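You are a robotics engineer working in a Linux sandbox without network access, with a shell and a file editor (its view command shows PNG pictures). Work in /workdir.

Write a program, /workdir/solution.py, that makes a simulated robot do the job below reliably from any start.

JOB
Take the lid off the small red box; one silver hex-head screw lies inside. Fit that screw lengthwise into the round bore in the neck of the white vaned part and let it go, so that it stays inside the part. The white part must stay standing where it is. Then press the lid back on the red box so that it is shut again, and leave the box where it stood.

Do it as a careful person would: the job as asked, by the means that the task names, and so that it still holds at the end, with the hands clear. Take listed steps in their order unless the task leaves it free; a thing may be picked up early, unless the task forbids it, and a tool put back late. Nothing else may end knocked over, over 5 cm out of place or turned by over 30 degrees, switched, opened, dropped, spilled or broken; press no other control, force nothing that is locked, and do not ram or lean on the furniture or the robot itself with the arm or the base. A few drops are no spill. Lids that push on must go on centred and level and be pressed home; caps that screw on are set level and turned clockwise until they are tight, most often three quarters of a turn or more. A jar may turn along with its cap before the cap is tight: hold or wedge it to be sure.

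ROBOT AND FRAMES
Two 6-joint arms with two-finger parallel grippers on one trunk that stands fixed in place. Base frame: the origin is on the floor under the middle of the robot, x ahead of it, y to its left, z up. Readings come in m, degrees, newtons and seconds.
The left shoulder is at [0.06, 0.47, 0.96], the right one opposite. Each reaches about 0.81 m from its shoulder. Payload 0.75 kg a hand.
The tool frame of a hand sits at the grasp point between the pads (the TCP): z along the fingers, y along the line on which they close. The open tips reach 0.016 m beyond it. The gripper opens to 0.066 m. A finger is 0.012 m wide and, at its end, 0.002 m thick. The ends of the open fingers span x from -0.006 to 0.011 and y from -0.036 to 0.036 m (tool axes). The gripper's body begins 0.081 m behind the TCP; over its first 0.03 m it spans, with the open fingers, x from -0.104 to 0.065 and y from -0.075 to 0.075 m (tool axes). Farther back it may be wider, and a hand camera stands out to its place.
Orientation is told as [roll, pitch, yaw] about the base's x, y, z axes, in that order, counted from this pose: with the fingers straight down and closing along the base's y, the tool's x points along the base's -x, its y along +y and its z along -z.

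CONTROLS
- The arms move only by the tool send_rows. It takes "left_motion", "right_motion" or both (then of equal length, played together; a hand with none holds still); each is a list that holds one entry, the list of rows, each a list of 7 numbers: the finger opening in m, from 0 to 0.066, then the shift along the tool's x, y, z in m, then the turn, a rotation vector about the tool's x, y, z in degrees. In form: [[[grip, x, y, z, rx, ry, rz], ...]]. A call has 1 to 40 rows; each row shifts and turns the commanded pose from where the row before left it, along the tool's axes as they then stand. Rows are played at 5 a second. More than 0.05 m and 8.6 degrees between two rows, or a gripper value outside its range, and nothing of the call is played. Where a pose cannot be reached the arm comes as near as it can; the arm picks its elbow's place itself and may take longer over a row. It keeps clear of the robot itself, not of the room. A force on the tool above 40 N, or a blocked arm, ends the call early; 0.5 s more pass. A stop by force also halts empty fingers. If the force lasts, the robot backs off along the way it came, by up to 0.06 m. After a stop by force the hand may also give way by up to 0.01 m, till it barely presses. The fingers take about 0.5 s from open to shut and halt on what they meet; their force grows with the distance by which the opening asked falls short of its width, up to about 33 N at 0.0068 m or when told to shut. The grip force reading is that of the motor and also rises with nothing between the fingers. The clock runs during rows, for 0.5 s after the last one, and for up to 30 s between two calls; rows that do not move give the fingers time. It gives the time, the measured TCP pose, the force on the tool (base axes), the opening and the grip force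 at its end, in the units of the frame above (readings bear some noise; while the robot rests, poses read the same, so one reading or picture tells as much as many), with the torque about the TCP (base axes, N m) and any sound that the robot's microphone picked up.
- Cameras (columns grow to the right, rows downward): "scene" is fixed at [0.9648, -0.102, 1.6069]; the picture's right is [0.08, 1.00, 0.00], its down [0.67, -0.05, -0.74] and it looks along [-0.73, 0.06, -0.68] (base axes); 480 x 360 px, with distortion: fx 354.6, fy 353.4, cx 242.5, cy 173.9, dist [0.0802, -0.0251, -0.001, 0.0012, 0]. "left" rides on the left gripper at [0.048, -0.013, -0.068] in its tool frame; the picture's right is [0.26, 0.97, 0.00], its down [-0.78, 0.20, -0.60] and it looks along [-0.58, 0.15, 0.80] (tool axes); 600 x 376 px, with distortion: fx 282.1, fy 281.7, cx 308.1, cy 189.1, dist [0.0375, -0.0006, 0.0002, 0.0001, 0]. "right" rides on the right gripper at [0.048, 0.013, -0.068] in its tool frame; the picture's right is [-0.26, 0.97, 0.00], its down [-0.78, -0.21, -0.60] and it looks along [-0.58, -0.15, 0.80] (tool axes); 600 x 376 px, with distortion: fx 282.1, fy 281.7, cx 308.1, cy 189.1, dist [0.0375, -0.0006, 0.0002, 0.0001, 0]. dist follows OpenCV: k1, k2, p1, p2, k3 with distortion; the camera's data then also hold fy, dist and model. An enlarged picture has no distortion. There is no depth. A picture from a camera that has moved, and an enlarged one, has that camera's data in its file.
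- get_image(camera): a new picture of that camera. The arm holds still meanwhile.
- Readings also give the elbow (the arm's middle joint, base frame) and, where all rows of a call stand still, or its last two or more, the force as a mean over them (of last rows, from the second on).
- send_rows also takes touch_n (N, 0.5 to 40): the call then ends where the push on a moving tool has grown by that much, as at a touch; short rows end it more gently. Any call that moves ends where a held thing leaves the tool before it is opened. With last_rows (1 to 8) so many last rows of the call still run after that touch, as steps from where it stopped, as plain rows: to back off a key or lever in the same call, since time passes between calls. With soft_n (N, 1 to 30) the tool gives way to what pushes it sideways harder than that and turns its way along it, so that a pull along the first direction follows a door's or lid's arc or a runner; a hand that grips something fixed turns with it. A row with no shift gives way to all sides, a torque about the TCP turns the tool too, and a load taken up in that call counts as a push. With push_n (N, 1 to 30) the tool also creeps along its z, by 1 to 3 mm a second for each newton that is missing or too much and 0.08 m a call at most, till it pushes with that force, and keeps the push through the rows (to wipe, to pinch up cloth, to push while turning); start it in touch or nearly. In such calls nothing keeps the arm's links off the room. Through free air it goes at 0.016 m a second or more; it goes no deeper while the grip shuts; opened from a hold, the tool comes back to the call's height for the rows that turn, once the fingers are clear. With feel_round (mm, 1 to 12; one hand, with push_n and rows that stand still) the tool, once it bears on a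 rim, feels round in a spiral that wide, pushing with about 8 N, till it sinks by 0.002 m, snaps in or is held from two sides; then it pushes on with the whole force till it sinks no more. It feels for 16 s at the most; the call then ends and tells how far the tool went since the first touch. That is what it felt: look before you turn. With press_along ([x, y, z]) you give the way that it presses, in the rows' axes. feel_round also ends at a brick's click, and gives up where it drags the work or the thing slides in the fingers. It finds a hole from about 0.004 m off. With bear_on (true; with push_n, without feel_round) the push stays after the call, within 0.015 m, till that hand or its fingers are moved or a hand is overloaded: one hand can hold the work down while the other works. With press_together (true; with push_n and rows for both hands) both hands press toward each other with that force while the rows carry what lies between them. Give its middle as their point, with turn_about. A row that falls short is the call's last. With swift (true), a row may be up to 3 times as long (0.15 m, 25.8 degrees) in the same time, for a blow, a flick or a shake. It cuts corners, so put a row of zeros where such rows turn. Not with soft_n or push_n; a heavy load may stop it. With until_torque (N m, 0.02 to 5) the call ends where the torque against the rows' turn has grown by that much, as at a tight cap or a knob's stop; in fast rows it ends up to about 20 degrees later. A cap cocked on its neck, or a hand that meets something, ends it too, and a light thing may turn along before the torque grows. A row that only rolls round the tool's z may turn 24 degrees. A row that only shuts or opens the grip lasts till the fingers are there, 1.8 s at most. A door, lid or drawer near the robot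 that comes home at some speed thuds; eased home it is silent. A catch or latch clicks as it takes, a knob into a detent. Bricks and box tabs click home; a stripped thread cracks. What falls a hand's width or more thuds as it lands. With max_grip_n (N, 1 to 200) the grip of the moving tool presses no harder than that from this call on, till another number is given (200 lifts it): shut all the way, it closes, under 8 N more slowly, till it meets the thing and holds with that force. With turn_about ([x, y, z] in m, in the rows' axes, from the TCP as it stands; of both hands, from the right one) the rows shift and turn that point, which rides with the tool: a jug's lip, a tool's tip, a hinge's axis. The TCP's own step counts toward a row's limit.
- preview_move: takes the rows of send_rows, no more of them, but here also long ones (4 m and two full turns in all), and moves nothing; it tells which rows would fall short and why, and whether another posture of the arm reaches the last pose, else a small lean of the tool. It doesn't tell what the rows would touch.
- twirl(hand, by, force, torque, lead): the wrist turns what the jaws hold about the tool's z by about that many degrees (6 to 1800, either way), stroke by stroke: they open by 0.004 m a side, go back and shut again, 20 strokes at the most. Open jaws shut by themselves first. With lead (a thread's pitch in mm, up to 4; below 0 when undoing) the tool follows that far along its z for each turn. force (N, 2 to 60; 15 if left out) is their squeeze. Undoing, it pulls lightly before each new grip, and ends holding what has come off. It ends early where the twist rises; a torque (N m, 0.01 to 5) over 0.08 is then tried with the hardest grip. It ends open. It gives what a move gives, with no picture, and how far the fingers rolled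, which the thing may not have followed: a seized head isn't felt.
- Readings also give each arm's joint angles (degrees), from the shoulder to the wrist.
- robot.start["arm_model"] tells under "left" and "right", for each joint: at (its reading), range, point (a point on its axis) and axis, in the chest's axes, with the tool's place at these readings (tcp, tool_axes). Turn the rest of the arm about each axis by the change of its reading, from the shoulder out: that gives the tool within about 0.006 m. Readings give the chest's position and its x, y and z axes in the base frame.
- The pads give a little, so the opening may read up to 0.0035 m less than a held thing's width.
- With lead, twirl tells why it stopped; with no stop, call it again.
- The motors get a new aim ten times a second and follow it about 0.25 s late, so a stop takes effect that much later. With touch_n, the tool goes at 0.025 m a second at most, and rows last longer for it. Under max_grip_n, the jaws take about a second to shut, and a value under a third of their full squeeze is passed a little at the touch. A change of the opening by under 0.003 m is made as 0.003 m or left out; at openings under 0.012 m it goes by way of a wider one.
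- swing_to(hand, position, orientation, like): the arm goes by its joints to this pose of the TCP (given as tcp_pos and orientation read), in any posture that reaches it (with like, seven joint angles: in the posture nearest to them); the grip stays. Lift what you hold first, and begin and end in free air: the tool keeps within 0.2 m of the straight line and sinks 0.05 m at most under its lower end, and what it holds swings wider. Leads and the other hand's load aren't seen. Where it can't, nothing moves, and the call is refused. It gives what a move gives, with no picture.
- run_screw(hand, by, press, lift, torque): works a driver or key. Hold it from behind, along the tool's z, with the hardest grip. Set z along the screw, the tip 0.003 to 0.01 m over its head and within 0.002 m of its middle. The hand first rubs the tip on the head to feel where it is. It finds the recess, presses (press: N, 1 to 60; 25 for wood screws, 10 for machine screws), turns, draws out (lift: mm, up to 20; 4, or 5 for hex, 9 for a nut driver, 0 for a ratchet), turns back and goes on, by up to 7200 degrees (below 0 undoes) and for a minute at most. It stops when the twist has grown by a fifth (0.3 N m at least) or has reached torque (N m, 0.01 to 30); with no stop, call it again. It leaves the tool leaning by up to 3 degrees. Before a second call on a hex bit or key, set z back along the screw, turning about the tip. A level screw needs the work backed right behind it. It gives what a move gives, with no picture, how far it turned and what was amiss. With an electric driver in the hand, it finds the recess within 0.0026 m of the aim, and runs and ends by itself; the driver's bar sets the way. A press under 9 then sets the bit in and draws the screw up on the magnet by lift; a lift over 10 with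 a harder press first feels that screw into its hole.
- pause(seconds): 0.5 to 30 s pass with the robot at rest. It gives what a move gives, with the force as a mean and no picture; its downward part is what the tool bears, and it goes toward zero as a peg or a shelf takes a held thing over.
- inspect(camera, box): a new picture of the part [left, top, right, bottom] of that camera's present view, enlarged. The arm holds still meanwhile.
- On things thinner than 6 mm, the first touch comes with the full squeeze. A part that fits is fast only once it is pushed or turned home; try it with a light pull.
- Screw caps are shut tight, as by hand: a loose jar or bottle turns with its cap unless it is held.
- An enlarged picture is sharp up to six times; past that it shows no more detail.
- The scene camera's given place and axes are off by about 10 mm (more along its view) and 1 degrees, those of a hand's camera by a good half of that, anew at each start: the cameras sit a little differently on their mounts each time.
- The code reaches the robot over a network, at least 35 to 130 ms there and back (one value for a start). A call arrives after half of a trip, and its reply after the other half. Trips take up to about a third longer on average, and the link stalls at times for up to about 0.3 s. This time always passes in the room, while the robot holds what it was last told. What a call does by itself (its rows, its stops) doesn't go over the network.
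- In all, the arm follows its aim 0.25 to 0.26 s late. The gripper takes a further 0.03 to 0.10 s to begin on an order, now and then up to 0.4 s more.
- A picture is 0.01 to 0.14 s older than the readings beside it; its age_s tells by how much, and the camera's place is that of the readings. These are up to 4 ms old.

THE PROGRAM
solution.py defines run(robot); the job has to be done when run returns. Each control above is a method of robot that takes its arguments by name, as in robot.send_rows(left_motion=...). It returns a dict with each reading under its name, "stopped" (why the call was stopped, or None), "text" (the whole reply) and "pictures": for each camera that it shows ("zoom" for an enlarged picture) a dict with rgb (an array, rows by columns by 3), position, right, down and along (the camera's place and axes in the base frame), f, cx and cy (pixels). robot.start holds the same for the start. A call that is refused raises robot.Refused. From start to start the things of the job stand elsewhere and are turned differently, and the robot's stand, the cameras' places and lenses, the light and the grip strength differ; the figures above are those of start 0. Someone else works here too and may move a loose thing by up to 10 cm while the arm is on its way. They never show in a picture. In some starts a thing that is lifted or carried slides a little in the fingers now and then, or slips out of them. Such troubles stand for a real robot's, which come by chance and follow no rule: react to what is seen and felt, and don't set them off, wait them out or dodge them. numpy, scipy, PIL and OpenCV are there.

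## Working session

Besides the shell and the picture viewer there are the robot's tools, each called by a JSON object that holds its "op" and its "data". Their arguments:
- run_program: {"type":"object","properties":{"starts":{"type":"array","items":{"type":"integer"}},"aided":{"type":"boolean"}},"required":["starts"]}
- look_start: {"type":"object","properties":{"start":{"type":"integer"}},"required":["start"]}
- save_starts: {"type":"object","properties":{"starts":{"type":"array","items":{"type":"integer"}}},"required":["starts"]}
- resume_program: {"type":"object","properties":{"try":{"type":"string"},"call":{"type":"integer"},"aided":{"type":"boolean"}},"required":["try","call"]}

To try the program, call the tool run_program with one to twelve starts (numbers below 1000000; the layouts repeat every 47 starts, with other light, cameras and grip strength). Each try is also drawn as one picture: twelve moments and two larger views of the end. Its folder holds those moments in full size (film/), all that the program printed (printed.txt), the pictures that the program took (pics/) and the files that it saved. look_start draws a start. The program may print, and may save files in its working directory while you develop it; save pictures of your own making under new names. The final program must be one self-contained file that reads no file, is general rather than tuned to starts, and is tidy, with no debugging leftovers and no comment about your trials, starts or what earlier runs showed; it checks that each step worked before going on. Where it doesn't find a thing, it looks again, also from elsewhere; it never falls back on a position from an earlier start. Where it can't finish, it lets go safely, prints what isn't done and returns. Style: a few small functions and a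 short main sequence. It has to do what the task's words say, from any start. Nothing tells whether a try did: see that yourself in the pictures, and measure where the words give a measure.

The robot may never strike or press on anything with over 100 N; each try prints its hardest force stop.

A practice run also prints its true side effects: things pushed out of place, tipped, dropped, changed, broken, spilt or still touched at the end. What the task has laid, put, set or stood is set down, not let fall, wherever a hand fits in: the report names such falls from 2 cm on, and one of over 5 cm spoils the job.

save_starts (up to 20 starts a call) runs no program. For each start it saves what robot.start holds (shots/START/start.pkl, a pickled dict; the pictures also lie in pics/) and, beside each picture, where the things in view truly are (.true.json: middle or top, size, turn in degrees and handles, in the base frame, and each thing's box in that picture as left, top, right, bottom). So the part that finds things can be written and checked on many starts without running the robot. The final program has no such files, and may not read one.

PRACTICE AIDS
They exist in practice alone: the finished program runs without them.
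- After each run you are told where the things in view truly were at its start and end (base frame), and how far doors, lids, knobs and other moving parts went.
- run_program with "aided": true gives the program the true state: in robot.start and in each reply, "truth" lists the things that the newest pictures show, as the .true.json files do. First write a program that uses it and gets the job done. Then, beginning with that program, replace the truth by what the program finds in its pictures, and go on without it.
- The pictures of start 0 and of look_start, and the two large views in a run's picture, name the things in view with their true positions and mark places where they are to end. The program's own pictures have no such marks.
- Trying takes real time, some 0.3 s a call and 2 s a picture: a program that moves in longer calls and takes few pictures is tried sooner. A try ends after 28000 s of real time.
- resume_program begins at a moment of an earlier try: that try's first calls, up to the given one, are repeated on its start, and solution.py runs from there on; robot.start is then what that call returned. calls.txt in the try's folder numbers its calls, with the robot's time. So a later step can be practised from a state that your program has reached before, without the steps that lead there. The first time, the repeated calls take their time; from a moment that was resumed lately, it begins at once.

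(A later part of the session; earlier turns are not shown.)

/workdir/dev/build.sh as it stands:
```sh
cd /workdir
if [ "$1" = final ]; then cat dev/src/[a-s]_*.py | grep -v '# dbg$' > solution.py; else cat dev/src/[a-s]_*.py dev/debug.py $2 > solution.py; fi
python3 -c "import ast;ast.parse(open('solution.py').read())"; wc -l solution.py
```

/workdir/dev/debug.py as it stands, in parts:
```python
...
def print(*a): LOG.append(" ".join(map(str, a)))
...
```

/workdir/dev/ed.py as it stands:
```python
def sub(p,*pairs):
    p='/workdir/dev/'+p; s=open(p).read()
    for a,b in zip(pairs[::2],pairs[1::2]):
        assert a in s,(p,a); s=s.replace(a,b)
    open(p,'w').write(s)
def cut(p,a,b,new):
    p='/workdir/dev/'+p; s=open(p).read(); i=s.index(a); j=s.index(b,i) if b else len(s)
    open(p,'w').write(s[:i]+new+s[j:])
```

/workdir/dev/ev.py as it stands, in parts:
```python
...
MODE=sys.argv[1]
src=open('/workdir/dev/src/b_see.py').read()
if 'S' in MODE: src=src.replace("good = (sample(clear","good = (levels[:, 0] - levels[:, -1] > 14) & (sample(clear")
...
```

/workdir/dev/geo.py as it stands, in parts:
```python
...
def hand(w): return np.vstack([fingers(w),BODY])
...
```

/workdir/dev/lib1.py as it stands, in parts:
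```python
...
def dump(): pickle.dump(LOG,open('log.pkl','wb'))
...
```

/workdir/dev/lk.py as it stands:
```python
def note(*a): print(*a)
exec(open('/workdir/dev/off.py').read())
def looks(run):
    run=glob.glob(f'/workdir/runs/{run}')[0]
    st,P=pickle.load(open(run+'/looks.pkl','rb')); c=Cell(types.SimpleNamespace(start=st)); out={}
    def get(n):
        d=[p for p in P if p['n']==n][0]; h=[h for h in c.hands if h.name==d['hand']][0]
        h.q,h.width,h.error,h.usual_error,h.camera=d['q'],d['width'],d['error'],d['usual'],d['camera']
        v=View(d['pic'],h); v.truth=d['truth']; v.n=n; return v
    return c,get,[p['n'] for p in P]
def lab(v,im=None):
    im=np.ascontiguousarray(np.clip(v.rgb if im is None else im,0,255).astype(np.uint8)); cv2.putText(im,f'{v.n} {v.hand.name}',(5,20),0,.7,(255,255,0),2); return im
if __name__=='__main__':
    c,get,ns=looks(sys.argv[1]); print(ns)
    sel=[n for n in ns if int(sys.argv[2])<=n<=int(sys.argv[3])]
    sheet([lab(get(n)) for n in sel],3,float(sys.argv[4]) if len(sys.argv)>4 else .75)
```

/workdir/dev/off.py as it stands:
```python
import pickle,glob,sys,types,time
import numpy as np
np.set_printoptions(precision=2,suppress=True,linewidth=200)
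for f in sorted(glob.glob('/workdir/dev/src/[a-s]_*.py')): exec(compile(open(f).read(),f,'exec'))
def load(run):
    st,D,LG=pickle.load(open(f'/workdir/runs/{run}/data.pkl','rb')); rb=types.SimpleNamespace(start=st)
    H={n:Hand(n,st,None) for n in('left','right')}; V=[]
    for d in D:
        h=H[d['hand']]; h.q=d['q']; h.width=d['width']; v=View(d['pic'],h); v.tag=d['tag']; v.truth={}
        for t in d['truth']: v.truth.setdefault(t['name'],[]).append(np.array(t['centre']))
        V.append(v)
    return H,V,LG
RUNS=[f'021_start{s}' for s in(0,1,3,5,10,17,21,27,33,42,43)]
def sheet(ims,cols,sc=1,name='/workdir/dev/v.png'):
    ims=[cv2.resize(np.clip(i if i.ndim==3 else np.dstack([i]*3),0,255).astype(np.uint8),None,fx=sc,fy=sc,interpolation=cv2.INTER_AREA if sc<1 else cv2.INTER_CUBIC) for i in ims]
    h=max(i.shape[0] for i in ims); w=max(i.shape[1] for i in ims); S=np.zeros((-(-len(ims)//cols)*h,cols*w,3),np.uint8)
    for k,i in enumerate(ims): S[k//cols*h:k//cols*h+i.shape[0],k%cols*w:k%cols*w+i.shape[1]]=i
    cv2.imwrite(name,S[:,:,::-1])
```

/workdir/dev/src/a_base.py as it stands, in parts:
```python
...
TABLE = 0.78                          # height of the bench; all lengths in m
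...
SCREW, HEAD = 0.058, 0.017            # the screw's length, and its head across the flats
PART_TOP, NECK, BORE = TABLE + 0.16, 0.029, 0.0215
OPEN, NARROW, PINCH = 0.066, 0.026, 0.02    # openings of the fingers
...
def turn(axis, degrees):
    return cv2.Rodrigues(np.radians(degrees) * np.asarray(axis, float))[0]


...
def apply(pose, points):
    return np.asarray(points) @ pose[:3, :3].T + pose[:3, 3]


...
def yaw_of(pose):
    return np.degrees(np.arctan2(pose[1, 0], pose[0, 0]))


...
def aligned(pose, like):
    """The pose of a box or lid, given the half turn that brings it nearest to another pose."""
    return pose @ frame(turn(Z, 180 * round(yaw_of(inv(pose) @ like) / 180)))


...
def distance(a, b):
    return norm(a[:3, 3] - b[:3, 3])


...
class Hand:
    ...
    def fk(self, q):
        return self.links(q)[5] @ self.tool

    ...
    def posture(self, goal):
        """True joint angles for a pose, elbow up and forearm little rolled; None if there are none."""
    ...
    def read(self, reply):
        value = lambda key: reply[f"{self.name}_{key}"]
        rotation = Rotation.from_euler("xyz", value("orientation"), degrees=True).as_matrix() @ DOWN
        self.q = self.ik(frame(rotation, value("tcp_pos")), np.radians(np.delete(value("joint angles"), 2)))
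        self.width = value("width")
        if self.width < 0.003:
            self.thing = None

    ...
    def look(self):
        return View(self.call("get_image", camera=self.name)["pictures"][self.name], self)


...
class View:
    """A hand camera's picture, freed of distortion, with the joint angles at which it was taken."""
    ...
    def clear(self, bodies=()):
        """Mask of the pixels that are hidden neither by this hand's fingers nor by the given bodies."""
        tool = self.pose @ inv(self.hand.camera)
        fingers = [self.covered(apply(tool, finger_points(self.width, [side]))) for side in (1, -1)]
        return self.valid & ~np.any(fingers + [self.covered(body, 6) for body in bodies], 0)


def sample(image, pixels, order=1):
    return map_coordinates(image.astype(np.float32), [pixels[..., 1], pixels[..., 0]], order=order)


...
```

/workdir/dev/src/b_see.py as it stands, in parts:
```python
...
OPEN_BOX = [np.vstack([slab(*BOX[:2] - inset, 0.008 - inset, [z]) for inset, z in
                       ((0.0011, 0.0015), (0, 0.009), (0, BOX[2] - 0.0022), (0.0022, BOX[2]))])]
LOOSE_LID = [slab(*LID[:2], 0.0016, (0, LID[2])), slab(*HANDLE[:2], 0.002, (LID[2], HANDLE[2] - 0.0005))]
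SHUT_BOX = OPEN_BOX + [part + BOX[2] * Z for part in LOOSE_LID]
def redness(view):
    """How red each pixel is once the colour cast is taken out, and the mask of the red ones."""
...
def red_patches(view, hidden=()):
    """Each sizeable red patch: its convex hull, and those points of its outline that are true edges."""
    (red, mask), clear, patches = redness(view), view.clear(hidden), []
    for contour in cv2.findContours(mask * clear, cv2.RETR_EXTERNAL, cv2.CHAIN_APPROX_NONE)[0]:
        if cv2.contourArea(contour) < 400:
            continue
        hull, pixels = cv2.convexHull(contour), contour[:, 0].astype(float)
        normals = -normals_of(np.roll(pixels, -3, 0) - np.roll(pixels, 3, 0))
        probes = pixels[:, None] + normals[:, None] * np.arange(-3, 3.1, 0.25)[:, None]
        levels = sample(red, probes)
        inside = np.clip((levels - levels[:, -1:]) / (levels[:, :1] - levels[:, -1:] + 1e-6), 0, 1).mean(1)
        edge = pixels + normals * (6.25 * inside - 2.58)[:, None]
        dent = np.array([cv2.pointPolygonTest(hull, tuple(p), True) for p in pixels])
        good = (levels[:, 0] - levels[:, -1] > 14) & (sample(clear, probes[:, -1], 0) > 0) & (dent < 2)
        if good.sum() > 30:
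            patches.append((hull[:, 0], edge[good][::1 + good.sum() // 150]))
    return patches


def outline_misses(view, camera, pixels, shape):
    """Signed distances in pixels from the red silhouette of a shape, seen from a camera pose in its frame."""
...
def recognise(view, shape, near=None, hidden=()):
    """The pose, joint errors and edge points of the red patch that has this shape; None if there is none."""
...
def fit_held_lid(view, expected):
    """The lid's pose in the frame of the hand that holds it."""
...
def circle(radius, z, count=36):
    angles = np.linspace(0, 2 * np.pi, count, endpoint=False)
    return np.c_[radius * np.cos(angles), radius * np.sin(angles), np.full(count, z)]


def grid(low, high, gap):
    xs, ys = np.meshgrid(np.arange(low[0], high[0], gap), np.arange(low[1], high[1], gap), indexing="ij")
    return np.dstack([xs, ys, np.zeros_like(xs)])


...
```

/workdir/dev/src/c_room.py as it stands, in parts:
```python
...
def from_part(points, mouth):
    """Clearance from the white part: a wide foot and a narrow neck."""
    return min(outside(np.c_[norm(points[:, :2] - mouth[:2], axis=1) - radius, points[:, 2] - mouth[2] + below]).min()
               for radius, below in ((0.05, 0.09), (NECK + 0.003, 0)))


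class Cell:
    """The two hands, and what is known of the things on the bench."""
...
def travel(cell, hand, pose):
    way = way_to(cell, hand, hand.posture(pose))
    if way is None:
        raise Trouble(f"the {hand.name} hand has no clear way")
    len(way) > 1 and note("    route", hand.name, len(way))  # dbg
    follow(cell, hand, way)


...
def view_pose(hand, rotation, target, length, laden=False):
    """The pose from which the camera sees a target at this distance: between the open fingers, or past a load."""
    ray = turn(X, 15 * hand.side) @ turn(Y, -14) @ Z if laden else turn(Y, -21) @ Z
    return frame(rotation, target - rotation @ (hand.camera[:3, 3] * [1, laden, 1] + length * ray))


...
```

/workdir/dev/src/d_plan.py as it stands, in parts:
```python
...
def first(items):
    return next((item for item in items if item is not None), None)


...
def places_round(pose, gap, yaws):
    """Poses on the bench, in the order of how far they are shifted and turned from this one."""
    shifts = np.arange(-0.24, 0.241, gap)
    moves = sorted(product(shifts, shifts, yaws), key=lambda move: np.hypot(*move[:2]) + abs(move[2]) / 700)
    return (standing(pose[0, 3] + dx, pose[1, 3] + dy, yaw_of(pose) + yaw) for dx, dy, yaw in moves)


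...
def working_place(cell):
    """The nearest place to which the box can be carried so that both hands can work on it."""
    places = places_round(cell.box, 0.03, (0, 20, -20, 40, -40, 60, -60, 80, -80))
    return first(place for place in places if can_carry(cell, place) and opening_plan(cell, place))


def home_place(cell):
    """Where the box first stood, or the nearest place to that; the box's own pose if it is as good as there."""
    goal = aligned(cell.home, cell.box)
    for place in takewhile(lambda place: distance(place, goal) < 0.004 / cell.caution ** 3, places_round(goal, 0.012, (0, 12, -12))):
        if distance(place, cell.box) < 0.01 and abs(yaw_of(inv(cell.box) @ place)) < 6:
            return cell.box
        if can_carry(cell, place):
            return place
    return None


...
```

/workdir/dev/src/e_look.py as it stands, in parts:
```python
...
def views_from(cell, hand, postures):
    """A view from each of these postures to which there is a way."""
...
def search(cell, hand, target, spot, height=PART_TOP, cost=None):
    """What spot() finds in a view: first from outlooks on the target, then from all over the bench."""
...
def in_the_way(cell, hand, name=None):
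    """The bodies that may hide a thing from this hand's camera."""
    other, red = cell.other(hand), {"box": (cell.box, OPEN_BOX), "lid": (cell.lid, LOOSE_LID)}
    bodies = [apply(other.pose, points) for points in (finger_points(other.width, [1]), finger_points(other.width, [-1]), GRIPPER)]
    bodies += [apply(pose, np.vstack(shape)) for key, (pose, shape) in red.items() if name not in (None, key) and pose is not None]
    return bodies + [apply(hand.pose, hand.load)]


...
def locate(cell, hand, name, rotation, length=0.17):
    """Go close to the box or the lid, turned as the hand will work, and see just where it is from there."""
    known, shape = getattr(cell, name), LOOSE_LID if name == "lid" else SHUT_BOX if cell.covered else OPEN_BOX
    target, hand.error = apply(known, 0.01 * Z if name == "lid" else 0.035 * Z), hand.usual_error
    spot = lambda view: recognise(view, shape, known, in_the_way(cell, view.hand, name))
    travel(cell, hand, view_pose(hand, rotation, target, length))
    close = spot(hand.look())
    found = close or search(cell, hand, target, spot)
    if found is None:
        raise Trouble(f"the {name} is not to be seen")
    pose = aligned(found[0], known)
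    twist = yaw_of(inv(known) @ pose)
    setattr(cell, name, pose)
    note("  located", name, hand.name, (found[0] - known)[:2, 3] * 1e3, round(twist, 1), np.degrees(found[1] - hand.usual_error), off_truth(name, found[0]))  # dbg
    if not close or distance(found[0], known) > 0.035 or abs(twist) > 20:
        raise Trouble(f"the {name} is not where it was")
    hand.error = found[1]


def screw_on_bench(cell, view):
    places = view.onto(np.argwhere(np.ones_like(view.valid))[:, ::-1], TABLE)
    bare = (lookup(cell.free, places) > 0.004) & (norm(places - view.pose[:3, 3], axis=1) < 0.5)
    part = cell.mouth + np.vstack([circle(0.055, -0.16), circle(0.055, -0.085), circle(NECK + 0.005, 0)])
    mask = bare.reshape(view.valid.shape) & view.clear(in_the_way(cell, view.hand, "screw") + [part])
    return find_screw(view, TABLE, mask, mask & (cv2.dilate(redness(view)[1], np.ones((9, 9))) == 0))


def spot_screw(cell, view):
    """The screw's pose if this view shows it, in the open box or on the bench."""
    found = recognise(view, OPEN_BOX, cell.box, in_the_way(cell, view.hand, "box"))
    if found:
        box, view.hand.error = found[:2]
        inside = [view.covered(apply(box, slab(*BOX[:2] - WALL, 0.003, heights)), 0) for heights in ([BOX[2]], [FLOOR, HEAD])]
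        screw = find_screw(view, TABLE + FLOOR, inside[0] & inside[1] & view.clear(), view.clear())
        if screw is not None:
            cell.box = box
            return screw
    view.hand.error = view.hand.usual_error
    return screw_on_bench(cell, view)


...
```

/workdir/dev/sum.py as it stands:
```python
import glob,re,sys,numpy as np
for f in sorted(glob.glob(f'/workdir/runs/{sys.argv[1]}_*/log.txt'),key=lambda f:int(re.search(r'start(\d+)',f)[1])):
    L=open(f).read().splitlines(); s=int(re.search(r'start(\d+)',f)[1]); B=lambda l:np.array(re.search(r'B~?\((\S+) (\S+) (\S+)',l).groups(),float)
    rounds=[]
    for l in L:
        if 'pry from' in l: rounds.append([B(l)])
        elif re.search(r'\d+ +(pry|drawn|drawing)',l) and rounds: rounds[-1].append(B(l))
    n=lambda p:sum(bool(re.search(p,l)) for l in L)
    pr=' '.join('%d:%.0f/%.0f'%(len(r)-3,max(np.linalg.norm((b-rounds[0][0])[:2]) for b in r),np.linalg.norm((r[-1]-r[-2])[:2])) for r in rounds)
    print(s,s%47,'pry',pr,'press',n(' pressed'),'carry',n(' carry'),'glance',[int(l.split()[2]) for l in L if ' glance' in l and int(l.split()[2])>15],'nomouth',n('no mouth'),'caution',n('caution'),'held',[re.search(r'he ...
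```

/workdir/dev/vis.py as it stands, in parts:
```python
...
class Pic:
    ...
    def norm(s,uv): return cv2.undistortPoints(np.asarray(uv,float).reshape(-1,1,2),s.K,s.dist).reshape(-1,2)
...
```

View /workdir/dev/v.png

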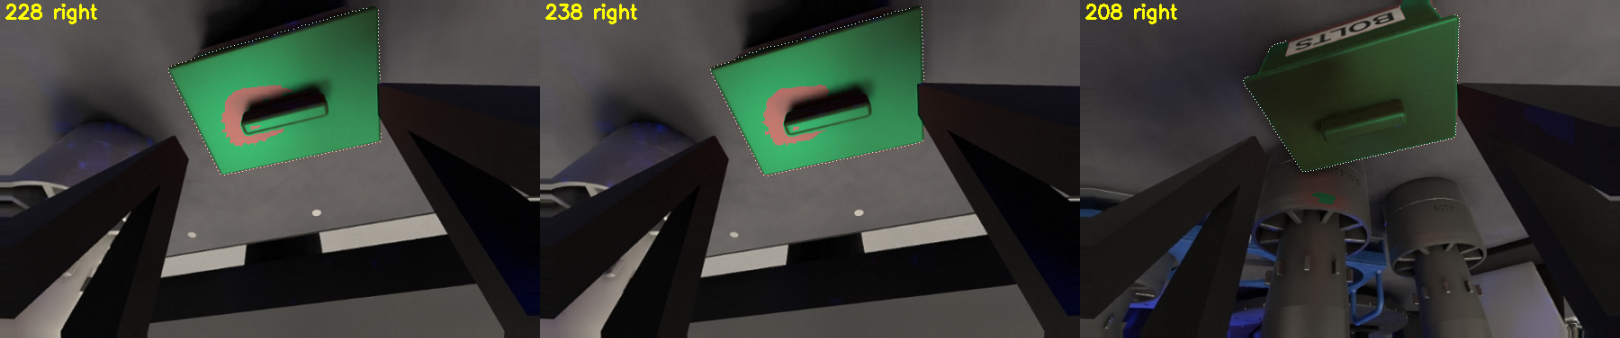

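```bash
cd /workdir; cat > dev/reg.py <<'EOF'
import sys,re
def note(*a): pass
exec(open('/workdir/dev/off.py').read())
def cases(pats):
    for run in sorted(r for p in pats for r in glob.glob(f'/workdir/runs/{p}_start*')):
        try: st,P=pickle.load(open(run+'/looks.pkl','rb')); S,free,tall=pickle.load(open(run+'/states.pkl','rb'))
        except FileNotFoundError: continue
        c=Cell(types.SimpleNamespace(start=st)); c.free,c.tall=free,tall; P={p['n']:p for p in P}
        L=open(run+'/log.txt').read()
        want={int(n):nm for n,nm in re.findall(r'(\d+)\s+located (\w+)',L)}
        for n in P:
            if n not in want and S[n]['box'] is not None and norm(np.array(P[n]['pic']['position'])-S[n]['box'][:3,3])<.26 and S[n]['shut'] and abs(P[n]['pic']['position'][2])<1.0: want[n]='box'
        for n,nm in sorted(want.items()):
            if n not in P: continue
            s=S[n]; c.box,c.lid,c.mouth,c.shut=s['box'],s['lid'],s['mouth'],s['shut']
            for h,d in zip(c.hands,s['hands']):
                for k,v in d.items(): setattr(h,k,v)
            h=[h for h in c.hands if h.name==P[n]['hand']][0]; h.q=P[n]['q']; h.error=h.usual_error
            v=View(P[n]['pic'],h); v.n=n; v.truth=P[n]['truth']
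            yield run.split('/')[-1],n,nm,c,v
def one(c,v,nm):
    known=getattr(c,nm); shape=LOOSE_LID if nm=='lid' else SHUT_BOX if c.covered else OPEN_BOX
    hid=in_the_way(c,v.hand,nm); f=recognise(v,shape,known,hid)
    if f is None: return None
    pose,err,px=f; m=outline_misses(v,inv(pose)@v.hand.fk(v.q+err)@v.hand.camera,px,shape)
    rel=inv(v.hand.fk(v.q+err))@aligned(pose,known)
    return rel[:3,3]*1e3,len(px),np.percentile(np.abs(m),[50,70,85]),yaw_of(inv(known)@aligned(pose,known))
if __name__=='__main__':
    out={}
    for run,n,nm,c,v in cases(sys.argv[2:]): out[run,n,nm]=one(c,v,nm)
    pickle.dump(out,open(sys.argv[1],'wb')); print(len(out),'fail',[k for k,v in out.items() if v is None])
    M=np.array([v[2] for v in out.values() if v]); print(np.percentile(M,[50,90,97,100],axis=0))
    print('poor',[(k,v[1],v[2]) for k,v in out.items() if v and v[2][1]>.6])
EOF
time python3 dev/reg.py /tmp/r0.pkl 119 120 121 122 123 124 125
cat > /tmp/v2.py <<'EOF'
exec(open('/workdir/dev/lk.py').read().split("if __name__")[0])
c,get,ns=looks('125_start140'); v=get(228); print(v.rgb[20:60:3,290].round())
EOF
python3 /tmp/v2.py
```

```text
298 fail [('125_start137', 257, 'box'), ('125_start137', 298, 'box'), ('125_start137', 358, 'box'), ('125_start140', 228, 'box'), ('125_start140', 238, 'box'), ('125_start140', 248, 'box'), ('125_start140', 258, 'box'), ('125_start140', 268, 'box'), ('125_start140', 278, 'box'), ('125_start140', 288, 'box')]
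[[ 0.09  0.15  0.22]
 [ 0.17  0.29  0.48]
 [ 0.25  0.4   0.76]
 [ 0.34  0.99 11.19]]
poor [(('125_start137', 111, 'box'), 81, array([ 0.34,  0.99, 11.19]))]
[[  3.   2.   3.]
 [  4.   3.   4.]
 [  2.   2.   2.]
 [  3.   3.   2.]
 [  2.   2.   2.]
 [ 26.  19.  20.]
 [ 27.  16.  18.]
 [ 26.   9.   9.]
 [ 74.  19.  15.]
 [151.  56.  49.]
 [177.  87.  78.]
 [178.  89.  80.]
 [180.  92.  82.]
 [182.  94.  85.]]
real	0m31.041s
user	0m30.735s
sys	0m0.596s
```

```bash
cd /workdir; cat > /tmp/e2.py <<'EOF'
exec(open('/workdir/dev/ed.py').read())
sub('src/b_see.py','''    (red, mask), clear, patches = redness(view), view.clear(hidden), []
''','''    (red, mask), clear, patches = redness(view), view.clear(hidden), []
    legible = clear & (cv2.erode(cv2.blur(view.rgb[..., 0], (3, 3)), np.ones((9, 9))) > 10)    # black may be red in shadow
''','(sample(clear, probes[:, -1], 0) > 0) & (dent < 2)','(sample(legible, probes[:, -1], 0) > 0) & (dent < 2)',
'''def grid(low''','''PART = [np.vstack([circle(radius + 0.005, z) for z in heights]) for radius, heights in ((FOOT, (-0.16, -0.085)), (NECK, (-0.085, 0)))]


def grid(low''')
sub('src/a_base.py','PART_TOP, NECK, BORE = TABLE + 0.16, 0.029, 0.0215','''PART_TOP = TABLE + 0.16
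FOOT, NECK, BORE = 0.05, 0.029, 0.0215    # radii of the white part''')
sub('src/c_room.py','((0.05, 0.09), (NECK + 0.003, 0))','((FOOT, 0.09), (NECK + 0.003, 0))')
sub('src/e_look.py','''    return bodies + [apply(hand.pose, hand.load)]
''','''    thing, camera = red.get(name, [None])[0], hand.pose @ hand.camera
    if name is not None and (thing is None or (camera - thing)[:2, 3] @ (cell.mouth - thing[:3, 3])[:2] > 0):
        bodies += [cell.mouth + piece for piece in PART]
    return bodies + [apply(hand.pose, hand.load)]
''','''    part = cell.mouth + np.vstack([circle(0.055, -0.16), circle(0.055, -0.085), circle(NECK + 0.005, 0)])
''','','in_the_way(cell, view.hand, "screw") + [part])','in_the_way(cell, view.hand, "screw") + [cell.mouth + np.vstack(PART)])')
EOF
python3 /tmp/e2.py; python3 dev/reg.py /tmp/r1.pkl 119 120 121 122 123 124 125
cat > /tmp/cmp.py <<'EOF'
import pickle,sys,numpy as np
np.set_printoptions(precision=2,suppress=True,linewidth=200)
a,b=[pickle.load(open(f,'rb')) for f in sys.argv[1:3]]
D=[]
for k in a:
    if a[k] and b[k]:
        d=np.linalg.norm(a[k][0]-b[k][0]); D.append([d,b[k][1]/a[k][1],b[k][1]])
        if d>.8: print(k,a[k][0]-b[k][0],a[k][1],b[k][1],a[k][2],b[k][2],round(a[k][3],1),round(b[k][3],1))
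    elif b[k]: print('new',k,b[k])
print(np.percentile(D,[0,2,10,50,90,98],axis=0))
EOF
python3 /tmp/cmp.py /tmp/r0.pkl /tmp/r1.pkl
```

```text
298 fail []
[[0.09 0.15 0.23]
 [0.17 0.26 0.41]
 [0.24 0.38 0.62]
 [0.32 0.48 0.91]]
poor []
('124_start133', 86, 'box') [ 0.09 -0.23 -0.85] 133 106 [0.27 0.44 0.7 ] [0.25 0.42 0.76] -0.1 0.0
('125_start137', 111, 'box') [-34.73  -9.61  13.86] 81 98 [ 0.34  0.99 11.19] [0.15 0.23 0.36] 87.5 1.8
('125_start137', 183, 'box') [-30.13  -8.9   10.32] 81 90 [ 0.19  0.43 10.87] [0.17 0.24 0.34] 88.8 0.8
new ('125_start137', 257, 'box') (array([-32.86, -30.83, 146.46]), 99, array([0.15, 0.22, 0.33]), np.float64(1.2177918637793665))
new ('125_start137', 298, 'box') (array([-29.49, -33.5 , 144.15]), 95, array([0.11, 0.2 , 0.31]), np.float64(0.5546945262074926))
new ('125_start137', 358, 'box') (array([-34.73, -33.64, 147.19]), 93, array([0.15, 0.21, 0.38]), np.float64(0.4810826655488003))
new ('125_start140', 228, 'box') (array([-21.88,  -2.23, 136.89]), 116, array([0.11, 0.18, 0.27]), np.float64(0.16157790254115814))
new ('125_start140', 238, 'box') (array([-22.17,  -0.45, 136.19]), 119, array([0.1 , 0.18, 0.39]), np.float64(-0.26906851431885215))
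new ('125_start140', 248, 'box') (array([-25.2 ,  -0.37, 137.18]), 124, array([0.13, 0.2 , 0.91]), np.float64(-0.025933710859387168))
new ('125_start140', 258, 'box') (array([-23.91,   0.38, 137.02]), 118, array([0.12, 0.16, 0.3 ]), np.float64(-0.3137337491232195))
new ('125_start140', 268, 'box') (array([-22.58,  -0.1 , 137.39]), 114, array([0.11, 0.19, 0.29]), np.float64(-0.03127421059258263))
new ('125_start140', 278, 'box') (array([-22.79,  -0.01, 136.68]), 117, array([0.12, 0.19, 0.3 ]), np.float64(0.036492314413677875))
new ('125_start140', 288, 'box') (array([-22.96,  -0.41, 137.63]), 119, array([0.1 , 0.18, 0.33]), np.float64(-0.13041117093219515))
[[  0.     0.76  80.  ]
 [  0.     0.88  97.74]
 [  0.     0.98 114.  ]
 [  0.     1.   132.5 ]
 [  0.08   1.   148.  ]
 [  0.38   1.14 150.  ]]
```

```bash
cd /workdir; cat > /tmp/e3.py <<'EOF'
exec(open('/workdir/dev/ed.py').read())
sub('src/e_look.py','''    travel(cell, hand, view_pose(hand, rotation, target, length))
    close = spot(hand.look())
    found = close or search(cell, hand, target, spot)
''','''    askew = (view_pose(hand, turn(cell.dice.normal(size=3), 8) @ rotation, target, length + 0.02) for _ in range(12))
    travel(cell, hand, view_pose(hand, rotation, target, length))
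    close = spot(hand.look())
    if not close:
        close = first(map(spot, islice(views_from(cell, hand, (cell.posture(hand, pose, OPEN) for pose in askew)), 3)))
        travel(cell, hand, view_pose(hand, rotation, target, length))
    found = close or search(cell, hand, target, spot)
''')
EOF
python3 /tmp/e3.py
cat > /tmp/h1.py <<'EOF'
import re
exec(open('/workdir/dev/reg.py').read().split("def cases")[0])
for run in sorted(r for p in ('12[0-5]',) for r in glob.glob(f'/workdir/runs/{p}_start*')):
    st,P=pickle.load(open(run+'/looks.pkl','rb')); S,free,tall=pickle.load(open(run+'/states.pkl','rb'))
    c=Cell(types.SimpleNamespace(start=st)); P={p['n']:p for p in P}
    for n,rest in re.findall(r'(\d+) held lid (.*)',open(run+'/log.txt').read()):
        n=int(n); s=S[n]
        for h,d in zip(c.hands,s['hands']):
            for k,v in d.items(): setattr(h,k,v)
        h=[h for h in c.hands if h.name==P[n]['hand']][0]; h.q=P[n]['q']; v=View(P[n]['pic'],h)
        def note(*a):
            old=np.array(re.findall(r'-?\d+\.\d*',rest),float); d=np.r_[a[1],a[2]]-old[:6]
            k=len(max(red_patches(v), key=lambda patch: cv2.contourArea(patch[0]))[1])
            if np.abs(d).max()>.25 or k<100: print(run[-12:],n,d,k)
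        fit_held_lid(v,h.hold)
EOF
python3 /tmp/h1.py; bash dev/build.sh
```

```text
1668 solution.pyTraceback (most recent call last):
  File "/tmp/h1.py", line 4, in <module>
    st,P=pickle.load(open(run+'/looks.pkl','rb')); S,free,tall=pickle.load(open(run+'/states.pkl','rb'))
                     ~~~~^^^^^^^^^^^^^^^^^^^^^^^
FileNotFoundError: [Errno 2] No such file or directory: '/workdir/runs/120_start96/looks.pkl'
```

```bash
cd /workdir; sed -i "s/'12\[0-5\]'/'12[1-5]'/" /tmp/h1.py; sed -i "s|^    st,P=pickle|    if not glob.glob(run+'/states.pkl'): continue\n    st,P=pickle|" /tmp/h1.py; python3 /tmp/h1.py
```

```text
(no output)
```

{"op": "run_program", "data": {"starts": [137,140,142,143,144,145,146,147,148,149], "aided": true}}

```text
start 137: the program ran to its end; ended at 476 s after 291 calls; force stops 0; side effects: none; picture: runs/126_start137/film.png
truly, at the start (base frame, m): parts box middle [0.43, -0.172, 0.802], turned -90.0 degrees; calibration master middle [0.403, -0.046, 0.86], turned 4.0 degrees; black link cable middle [0.657, 0.439, 1.161]; green data cable middle [0.604, 0.341, 1.241]; grey trigger cable middle [0.604, 0.332, 1.27]; data plug middle [0.6, 0.276, 1.226], turned -120.0 degrees; trigger plug middle [0.609, 0.281, 1.268], turned -120.0 degrees; camera box data socket middle [0.629, 0.259, 1.226], slid to -0.0 (shut 0.0, open 0.0); parts box lid middle [0.43, -0.172, 0.835], turned -90.0 degrees; spray can button middle [0.605, 0.665, 0.927], slid to -0.0 (shut 0.0, open 0.004); camera box trigger socket middle [0.637, 0.265, 1.268], slid to 0.0 (shut 0.0, open 0.0); black scanner lead middle [0.712, 0.497, 0.937]; matting spray can middle [0.605, 0.665, 0.848], turned -90.0 degrees; swirler casting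 middle [0.61, -0.135, 0.86], turned 170.0 degrees; scanner box middle [0.755, 0.292, 1.23], turned -120.0 degrees; wing nut middle [0.37, 0.178, 0.79], turned -90.0 degrees
truly, at the end (base frame, m): parts box middle [0.431, -0.172, 0.802], turned -90.0 degrees; calibration master middle [0.403, -0.046, 0.86], turned 4.0 degrees; green data cable middle [0.604, 0.341, 1.241]; data plug middle [0.6, 0.276, 1.226], turned -120.0 degrees; grey trigger cable middle [0.604, 0.332, 1.27]; trigger plug middle [0.609, 0.281, 1.268], turned -120.0 degrees; parts box lid middle [0.431, -0.172, 0.835], turned -90.0 degrees; camera box data socket middle [0.629, 0.259, 1.226], slid to -0.0 (shut 0.0, open 0.0); black link cable middle [0.657, 0.439, 1.161]; wing nut middle [0.37, 0.178, 0.79], turned -90.0 degrees; camera box trigger socket middle [0.637, 0.265, 1.268], slid to 0.0 (shut 0.0, open 0.0)
truly, parts that move: camera box data socket slides from 0 (shut) to 0 (open) mm: -0 at the start, -0 to -0 on the way, -0 at the end; spray can button slides from 0 (shut) to 4 (open) mm: -0 at the start, -0 to -0 on the way, -0 at the end; camera box trigger socket slides from 0 (shut) to 0 (open) mm: 0 at the start, 0 to 0 on the way, 0 at the end
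cpu 27 sim 476.4 calls 291 | B(431.0 -172.0 802.0 y-90 t0) L(431.0 -172.0 835.0 y-90 t0) S~(401.0 -45.0 834.0 y-106 t94) W(403.0 -46.0 860.0 y4 t0)

start 140: the program ran to its end; ended at 592 s after 309 calls; force stops 0; side effects: none; picture: runs/126_start140/film.png
truly, at the start (base frame, m): parts box middle [0.414, -0.1, 0.802], turned -90.0 degrees; calibration master middle [0.422, 0.069, 0.86], turned 46.0 degrees; data plug middle [0.55, 0.226, 1.226], turned -120.0 degrees; parts box lid middle [0.414, -0.1, 0.835], turned -90.0 degrees; trigger plug middle [0.559, 0.231, 1.268], turned -120.0 degrees; green data cable middle [0.554, 0.291, 1.241]; grey trigger cable middle [0.554, 0.282, 1.27]; wing nut middle [0.354, 0.25, 0.79], turned -90.0 degrees; swirler casting middle [0.56, -0.185, 0.86], turned 170.0 degrees; swirler casting middle [0.57, -0.045, 0.86], turned -170.0 degrees
truly, at the end (base frame, m): parts box middle [0.416, -0.098, 0.802], turned -90.0 degrees; calibration master middle [0.498, 0.062, 0.86], turned 46.0 degrees; green data cable middle [0.554, 0.291, 1.241]; data plug middle [0.55, 0.226, 1.226], turned -120.0 degrees; grey trigger cable middle [0.554, 0.282, 1.27]; trigger plug middle [0.559, 0.231, 1.268], turned -120.0 degrees; wing nut middle [0.354, 0.25, 0.79], turned -90.0 degrees; parts box lid middle [0.416, -0.098, 0.835], turned -90.0 degrees; swirler casting middle [0.56, -0.185, 0.86], turned 170.0 degrees
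truly, parts that move: spray can button slides from 0 (shut) to 4 (open) mm: -0 at the start, -0 to -0 on the way, -0 at the end
take_lid_off: something has moved beside the white part
fit_screw: stopped in row 6 (right hand): the held thing left the tool; the commanded pose is now the measured
cpu 20 sim 591.6 calls 309 | B(416.0 -98.0 802.0 y-90 t0) L(416.0 -98.0 835.0 y-90 t0) S~(499.0 62.0 834.0 y-62 t94) W(498.0 62.0 860.0 y46 t0)

start 142: the program ran to its end; ended at 367 s after 179 calls; force stops 0; side effects: none; picture: runs/126_start142/film.png
truly, at the start (base frame, m): parts box middle [0.38, -0.11, 0.802], turned -90.0 degrees; calibration master middle [0.433, 0.131, 0.86], turned 160.0 degrees; parts box lid middle [0.38, -0.11, 0.835], turned -90.0 degrees; wing nut middle [0.32, 0.24, 0.79], turned -90.0 degrees; swirler casting middle [0.56, -0.135, 0.86], turned 170.0 degrees; swirler casting middle [0.57, 0.005, 0.86], turned -170.0 degrees
truly, at the end (base frame, m): parts box middle [0.391, -0.11, 0.802], turned -89.0 degrees; calibration master middle [0.433, 0.131, 0.86], turned 160.0 degrees; wing nut middle [0.32, 0.24, 0.79], turned -90.0 degrees; parts box lid middle [0.391, -0.11, 0.835], turned -89.0 degrees
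cpu 10 sim 367.3 calls 179 | B(391.0 -110.0 802.0 y-89 t0) L(391.0 -110.0 835.0 y-89 t0) S~(433.0 129.0 834.0 y-79 t94) W(433.0 131.0 860.0 y160 t0)

start 143: the program ran to its end; ended at 388 s after 192 calls; force stops 0; side effects: none; picture: runs/126_start143/film.png
truly, at the start (base frame, m): parts box middle [0.43, 0.11, 0.802], turned -90.0 degrees; calibration master middle [0.466, 0.252, 0.86], turned -6.0 degrees; wing nut middle [0.37, 0.46, 0.79], turned -90.0 degrees; parts box lid middle [0.43, 0.11, 0.835], turned -90.0 degrees
truly, at the end (base frame, m): parts box middle [0.437, 0.117, 0.802], turned -90.0 degrees; calibration master middle [0.466, 0.252, 0.86], turned -6.0 degrees; data plug middle [0.6, 0.276, 1.226], turned -120.0 degrees; grey trigger cable middle [0.604, 0.332, 1.27]; trigger plug middle [0.609, 0.281, 1.268], turned -120.0 degrees; camera box data socket middle [0.629, 0.259, 1.226], slid to -0.0 (shut 0.0, open 0.0); camera box trigger socket middle [0.637, 0.265, 1.268], slid to 0.0 (shut 0.0, open 0.0); parts box lid middle [0.437, 0.117, 0.835], turned -90.0 degrees
truly, parts that move: camera box data socket slides from 0 (shut) to 0 (open) mm: -0 at the start, -0 to -0 on the way, -0 at the end; camera box trigger socket slides from 0 (shut) to 0 (open) mm: 0 at the start, 0 to 0 on the way, 0 at the end
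cpu 13 sim 387.8 calls 192 | B(437.0 117.0 802.0 y-90 t0) L(437.0 117.0 835.0 y-90 t0) S~(462.0 254.0 834.0 y166 t94) W(466.0 252.0 860.0 y-6 t0)

start 144: the program ran to its end; ended at 460 s after 232 calls; force stops 0; side effects: none; picture: runs/126_start144/film.png
truly, at the start (base frame, m): parts box middle [0.48, -0.289, 0.802], turned -90.0 degrees; calibration master middle [0.512, 0.006, 0.86], turned -34.0 degrees; parts box lid middle [0.48, -0.289, 0.835], turned -90.0 degrees; green data cable middle [0.654, 0.291, 1.241]; grey trigger cable middle [0.654, 0.282, 1.27]; black link cable middle [0.707, 0.389, 1.161]; data plug middle [0.65, 0.226, 1.226], turned -120.0 degrees; trigger plug middle [0.659, 0.231, 1.268], turned -120.0 degrees
truly, at the end (base frame, m): parts box middle [0.481, -0.29, 0.802], turned -90.0 degrees; calibration master middle [0.512, 0.006, 0.86], turned -34.0 degrees; parts box lid middle [0.481, -0.29, 0.835], turned -90.0 degrees; green data cable middle [0.654, 0.291, 1.241]; data plug middle [0.65, 0.226, 1.226], turned -120.0 degrees; grey trigger cable middle [0.654, 0.282, 1.27]; black link cable middle [0.707, 0.389, 1.161]; trigger plug middle [0.659, 0.231, 1.268], turned -120.0 degrees; camera box data socket middle [0.679, 0.209, 1.226], slid to -0.0 (shut 0.0, open 0.0)
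truly, parts that move: camera box data socket slides from 0 (shut) to 0 (open) mm: -0 at the start, -0 to -0 on the way, -0 at the end; camera box trigger socket slides from 0 (shut) to 0 (open) mm: 0 at the start, 0 to 0 on the way, 0 at the end
fit_screw: stopped in row 7 (right hand): the held thing left the tool; the commanded pose is now the measured
cpu 13 sim 460.4 calls 232 | B(481.0 -290.0 802.0 y-90 t0) L(481.0 -290.0 835.0 y-90 t0) S~(513.0 3.0 834.0 y-86 t94) W(512.0 6.0 860.0 y-34 t0)

start 145: the program ran to its end; ended at 442 s after 206 calls; force stops 0; side effects: none; picture: runs/126_start145/film.png
truly, at the start (base frame, m): parts box middle [0.43, -0.064, 0.802], turned -90.0 degrees; calibration master middle [0.486, 0.24, 0.86], turned 27.0 degrees; parts box lid middle [0.43, -0.064, 0.835], turned -90.0 degrees; wing nut middle [0.37, 0.286, 0.79], turned -90.0 degrees; data plug middle [0.6, 0.326, 1.226], turned -120.0 degrees; trigger plug middle [0.609, 0.331, 1.268], turned -120.0 degrees; swirler casting middle [0.61, -0.085, 0.86], turned 170.0 degrees; swirler casting middle [0.62, 0.055, 0.86], turned -170.0 degrees
truly, at the end (base frame, m): parts box middle [0.429, -0.062, 0.802], turned -90.0 degrees; calibration master middle [0.486, 0.24, 0.86], turned 27.0 degrees; data plug middle [0.6, 0.326, 1.226], turned -120.0 degrees; green data cable middle [0.604, 0.391, 1.241]; wing nut middle [0.37, 0.286, 0.79], turned -90.0 degrees; grey trigger cable middle [0.604, 0.382, 1.27]; trigger plug middle [0.609, 0.331, 1.268], turned -120.0 degrees; parts box lid middle [0.429, -0.062, 0.835], turned -90.0 degrees
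truly, parts that move: camera box data socket slides from 0 (shut) to 0 (open) mm: -0 at the start, -0 to -0 on the way, -0 at the end
cpu 32 sim 442.4 calls 206 | B(429.0 -62.0 802.0 y-90 t0) L(429.0 -62.0 835.0 y-90 t0) S~(482.0 238.0 834.0 y-172 t94) W(486.0 240.0 860.0 y27 t0)

start 146: the program ran to its end; ended at 386 s after 185 calls; force stops 0; side effects: none; picture: runs/126_start146/film.png
truly, at the start (base frame, m): parts box middle [0.43, 0.116, 0.802], turned -90.0 degrees; calibration master middle [0.376, 0.307, 0.86], turned 61.0 degrees; data plug middle [0.6, 0.326, 1.226], turned -120.0 degrees; parts box lid middle [0.43, 0.116, 0.835], turned -90.0 degrees; batch card middle [0.6, -0.67, 0.891], turned -85.0 degrees
truly, at the end (base frame, m): parts box middle [0.434, 0.123, 0.802], turned -88.0 degrees; calibration master middle [0.376, 0.307, 0.86], turned 61.0 degrees; data plug middle [0.6, 0.326, 1.226], turned -120.0 degrees; wing nut middle [0.37, 0.466, 0.79], turned -90.0 degrees; parts box lid middle [0.434, 0.123, 0.835], turned -88.0 degrees
cpu 12 sim 386.1 calls 185 | B(434.0 123.0 802.0 y-88 t0) L(434.0 123.0 835.0 y-88 t0) S~(375.0 307.0 834.0 y-123 t94) W(376.0 307.0 860.0 y61 t0)

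start 147: the program ran to its end; ended at 497 s after 272 calls; force stops 0; side effects: none; picture: runs/126_start147/film.png
truly, at the start (base frame, m): parts box middle [0.43, -0.024, 0.802], turned -90.0 degrees; calibration master middle [0.465, 0.121, 0.86], turned -124.0 degrees; parts box lid middle [0.43, -0.024, 0.835], turned -90.0 degrees; data plug middle [0.6, 0.176, 1.226], turned -120.0 degrees; green data cable middle [0.604, 0.241, 1.241]; trigger plug middle [0.609, 0.181, 1.268], turned -120.0 degrees; camera box data socket middle [0.629, 0.159, 1.226], slid to -0.0 (shut 0.0, open 0.0); grey trigger cable middle [0.604, 0.232, 1.27]; wing nut middle [0.37, 0.326, 0.79], turned -90.0 degrees; swirler casting middle [0.62, -0.095, 0.86], turned -170.0 degrees
truly, at the end (base frame, m): parts box middle [0.429, -0.024, 0.802], turned -89.0 degrees; calibration master middle [0.465, 0.121, 0.86], turned -124.0 degrees; wing nut middle [0.37, 0.326, 0.79], turned -90.0 degrees; green data cable middle [0.604, 0.241, 1.241]; grey trigger cable middle [0.604, 0.232, 1.27]; data plug middle [0.6, 0.176, 1.226], turned -120.0 degrees; trigger plug middle [0.609, 0.181, 1.268], turned -120.0 degrees; camera box data socket middle [0.629, 0.159, 1.226], slid to -0.0 (shut 0.0, open 0.0)
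truly, parts that move: camera box data socket slides from 0 (shut) to 0 (open) mm: -0 at the start, -0 to -0 on the way, -0 at the end; spray can button slides from 0 (shut) to 4 (open) mm: -0 at the start, -0 to -0 on the way, -0 at the end
cpu 14 sim 496.8 calls 272 | B(429.0 -24.0 802.0 y-89 t0) L~(429.0 -24.0 835.0 y-89 t0) S~(464.0 120.0 834.0 y-57 t94) W(465.0 121.0 860.0 y-124 t0)

start 148: the program ran to its end; ended at 436 s after 239 calls; force stops 0; side effects: none; picture: runs/126_start148/film.png
truly, at the start (base frame, m): parts box middle [0.43, -0.253, 0.802], turned -90.0 degrees; calibration master middle [0.48, -0.02, 0.86], turned -146.0 degrees; green data cable middle [0.604, 0.291, 1.241]; black link cable middle [0.657, 0.389, 1.161]; grey trigger cable middle [0.604, 0.282, 1.27]; data plug middle [0.6, 0.226, 1.226], turned -120.0 degrees; parts box lid middle [0.43, -0.253, 0.835], turned -90.0 degrees; trigger plug middle [0.609, 0.231, 1.268], turned -120.0 degrees; spray can button middle [0.605, 0.615, 0.927], slid to -0.0 (shut 0.0, open 0.004); camera box data socket middle [0.629, 0.209, 1.226], slid to -0.0 (shut 0.0, open 0.0); camera box trigger socket middle [0.637, 0.215, 1.268], slid to 0.0 (shut 0.0, open 0.0)
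truly, at the end (base frame, m): parts box middle [0.433, -0.253, 0.802], turned -90.0 degrees; calibration master middle [0.48, -0.02, 0.86], turned -146.0 degrees; parts box lid middle [0.433, -0.253, 0.835], turned 90.0 degrees; green data cable middle [0.604, 0.291, 1.241]; data plug middle [0.6, 0.226, 1.226], turned -120.0 degrees; grey trigger cable middle [0.604, 0.282, 1.27]; black link cable middle [0.657, 0.389, 1.161]; trigger plug middle [0.609, 0.231, 1.268], turned -120.0 degrees; camera box data socket middle [0.629, 0.209, 1.226], slid to -0.0 (shut 0.0, open 0.0); camera box trigger socket middle [0.637, 0.215, 1.268], slid to 0.0 (shut 0.0, open 0.0); wing nut middle [0.37, 0.097, 0.79], turned -90.0 degrees
truly, parts that move: spray can button slides from 0 (shut) to 4 (open) mm: -0 at the start, -0 to -0 on the way, -0 at the end; camera box data socket slides from 0 (shut) to 0 (open) mm: -0 at the start, -0 to -0 on the way, -0 at the end; camera box trigger socket slides from 0 (shut) to 0 (open) mm: 0 at the start, 0 to 0 on the way, 0 at the end
cpu 13 sim 436.1 calls 239 | B(433.0 -253.0 802.0 y-90 t0) L(433.0 -253.0 835.0 y90 t0) S~(479.0 -21.0 834.0 y-61 t94) W(480.0 -20.0 860.0 y-146 t0)

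start 149: the program ran to its end; ended at 350 s after 157 calls; force stops 0; side effects: none; picture: runs/126_start149/film.png
truly, at the start (base frame, m): parts box middle [0.42, -0.1, 0.802], turned -90.0 degrees; calibration master middle [0.499, 0.147, 0.86], turned 124.0 degrees; parts box lid middle [0.42, -0.1, 0.835], turned -90.0 degrees; wing nut middle [0.36, 0.25, 0.79], turned -90.0 degrees; data plug middle [0.65, 0.226, 1.226], turned -120.0 degrees; trigger plug middle [0.659, 0.231, 1.268], turned -120.0 degrees; camera box data socket middle [0.679, 0.209, 1.226], slid to -0.0 (shut 0.0, open 0.0); green data cable middle [0.654, 0.291, 1.241]; grey trigger cable middle [0.654, 0.282, 1.27]
truly, at the end (base frame, m): parts box middle [0.425, -0.106, 0.802], turned -90.0 degrees; calibration master middle [0.499, 0.147, 0.86], turned 124.0 degrees; wing nut middle [0.36, 0.25, 0.79], turned -90.0 degrees; green data cable middle [0.654, 0.291, 1.241]; data plug middle [0.65, 0.226, 1.226], turned -120.0 degrees; grey trigger cable middle [0.654, 0.282, 1.27]; parts box lid middle [0.425, -0.106, 0.835], turned -90.0 degrees; trigger plug middle [0.659, 0.231, 1.268], turned -120.0 degrees; camera box data socket middle [0.679, 0.209, 1.226], slid to -0.0 (shut 0.0, open 0.0)
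truly, parts that move: camera box data socket slides from 0 (shut) to 0 (open) mm: -0 at the start, -0 to -0 on the way, -0 at the end; camera box trigger socket slides from 0 (shut) to 0 (open) mm: 0 at the start, 0 to 0 on the way, 0 at the end
cpu 12 sim 350.4 calls 157 | B(425.0 -106.0 802.0 y-90 t0) L(425.0 -106.0 835.0 y-90 t0) S(496.0 146.0 834.0 y-157 t94) W(499.0 147.0 860.0 y124 t0)
```

```bash
cd /workdir; cat > /tmp/e4.py <<'EOF'
exec(open('/workdir/dev/ed.py').read())
sub('src/d_plan.py','places = places_round(cell.box, 0.03,','places = places_round(cell.box if cell.home is None else cell.home, 0.03,',
'''    goal = aligned(cell.home, cell.box)
    for place in takewhile(lambda place: distance(place, goal) < 0.004 / cell.caution ** 3, places_round(goal, 0.012, (0, 12, -12))):
''','''    near = lambda place: distance(place, cell.home) < 0.004 / cell.caution ** 3
    for place in takewhile(near, places_round(cell.home, 0.012, (0, 12, -12))):
''')
sub('src/e_look.py','''        box, view.hand.error = found[:2]
''','''        box, view.hand.error = aligned(found[0], cell.box), found[1]
''')
EOF
python3 /tmp/e4.py; bash dev/build.sh; python3 dev/sum.py 126
```

```text
1668 solution.py
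137 43 pry 5:13/0 press 1 carry 2 glance [] nomouth 0 caution 0 held ['[,0.2,-0.4,-3.3]'] trouble 0
140 46 pry 4:11/0 press 1 carry 3 glance [58, 71] nomouth 0 caution 0 held ['[-3.2,0.1,-8.,]'] trouble 2
142 1 pry 2:6/0 press 1 carry 0 glance [] nomouth 0 caution 0 held ['[-0.6,-0.3,-0.9]'] trouble 0
143 2 pry 4:9/0 press 1 carry 0 glance [25] nomouth 0 caution 0 held ['[-1.3,0.1,-0.5]'] trouble 0
144 3 pry 3:8/0 press 1 carry 2 glance [] nomouth 0 caution 0 held ['[-1.1,0.,-6.5]'] trouble 1
145 4 pry 6:24/0 press 1 carry 2 glance [] nomouth 0 caution 0 held ['[,1.6,0.,-0.4]'] trouble 0
146 5 pry 2:9/0 press 1 carry 0 glance [] nomouth 0 caution 0 held ['[-1.7,0.3,-5.9]'] trouble 0
147 6 pry 4:17/0 press 1 carry 2 glance [] nomouth 0 caution 0 held ['[,1.4,0.1,-0.1]'] trouble 0
148 7 pry 3:9/0 press 1 carry 2 glance [] nomouth 0 caution 0 held ['[-0.,,0.1,-1.2]'] trouble 0
149 8 pry 3:6/0 press 1 carry 0 glance [] nomouth 0 caution 0 held ['[,-2.,,0.,-11.]'] trouble 0
```

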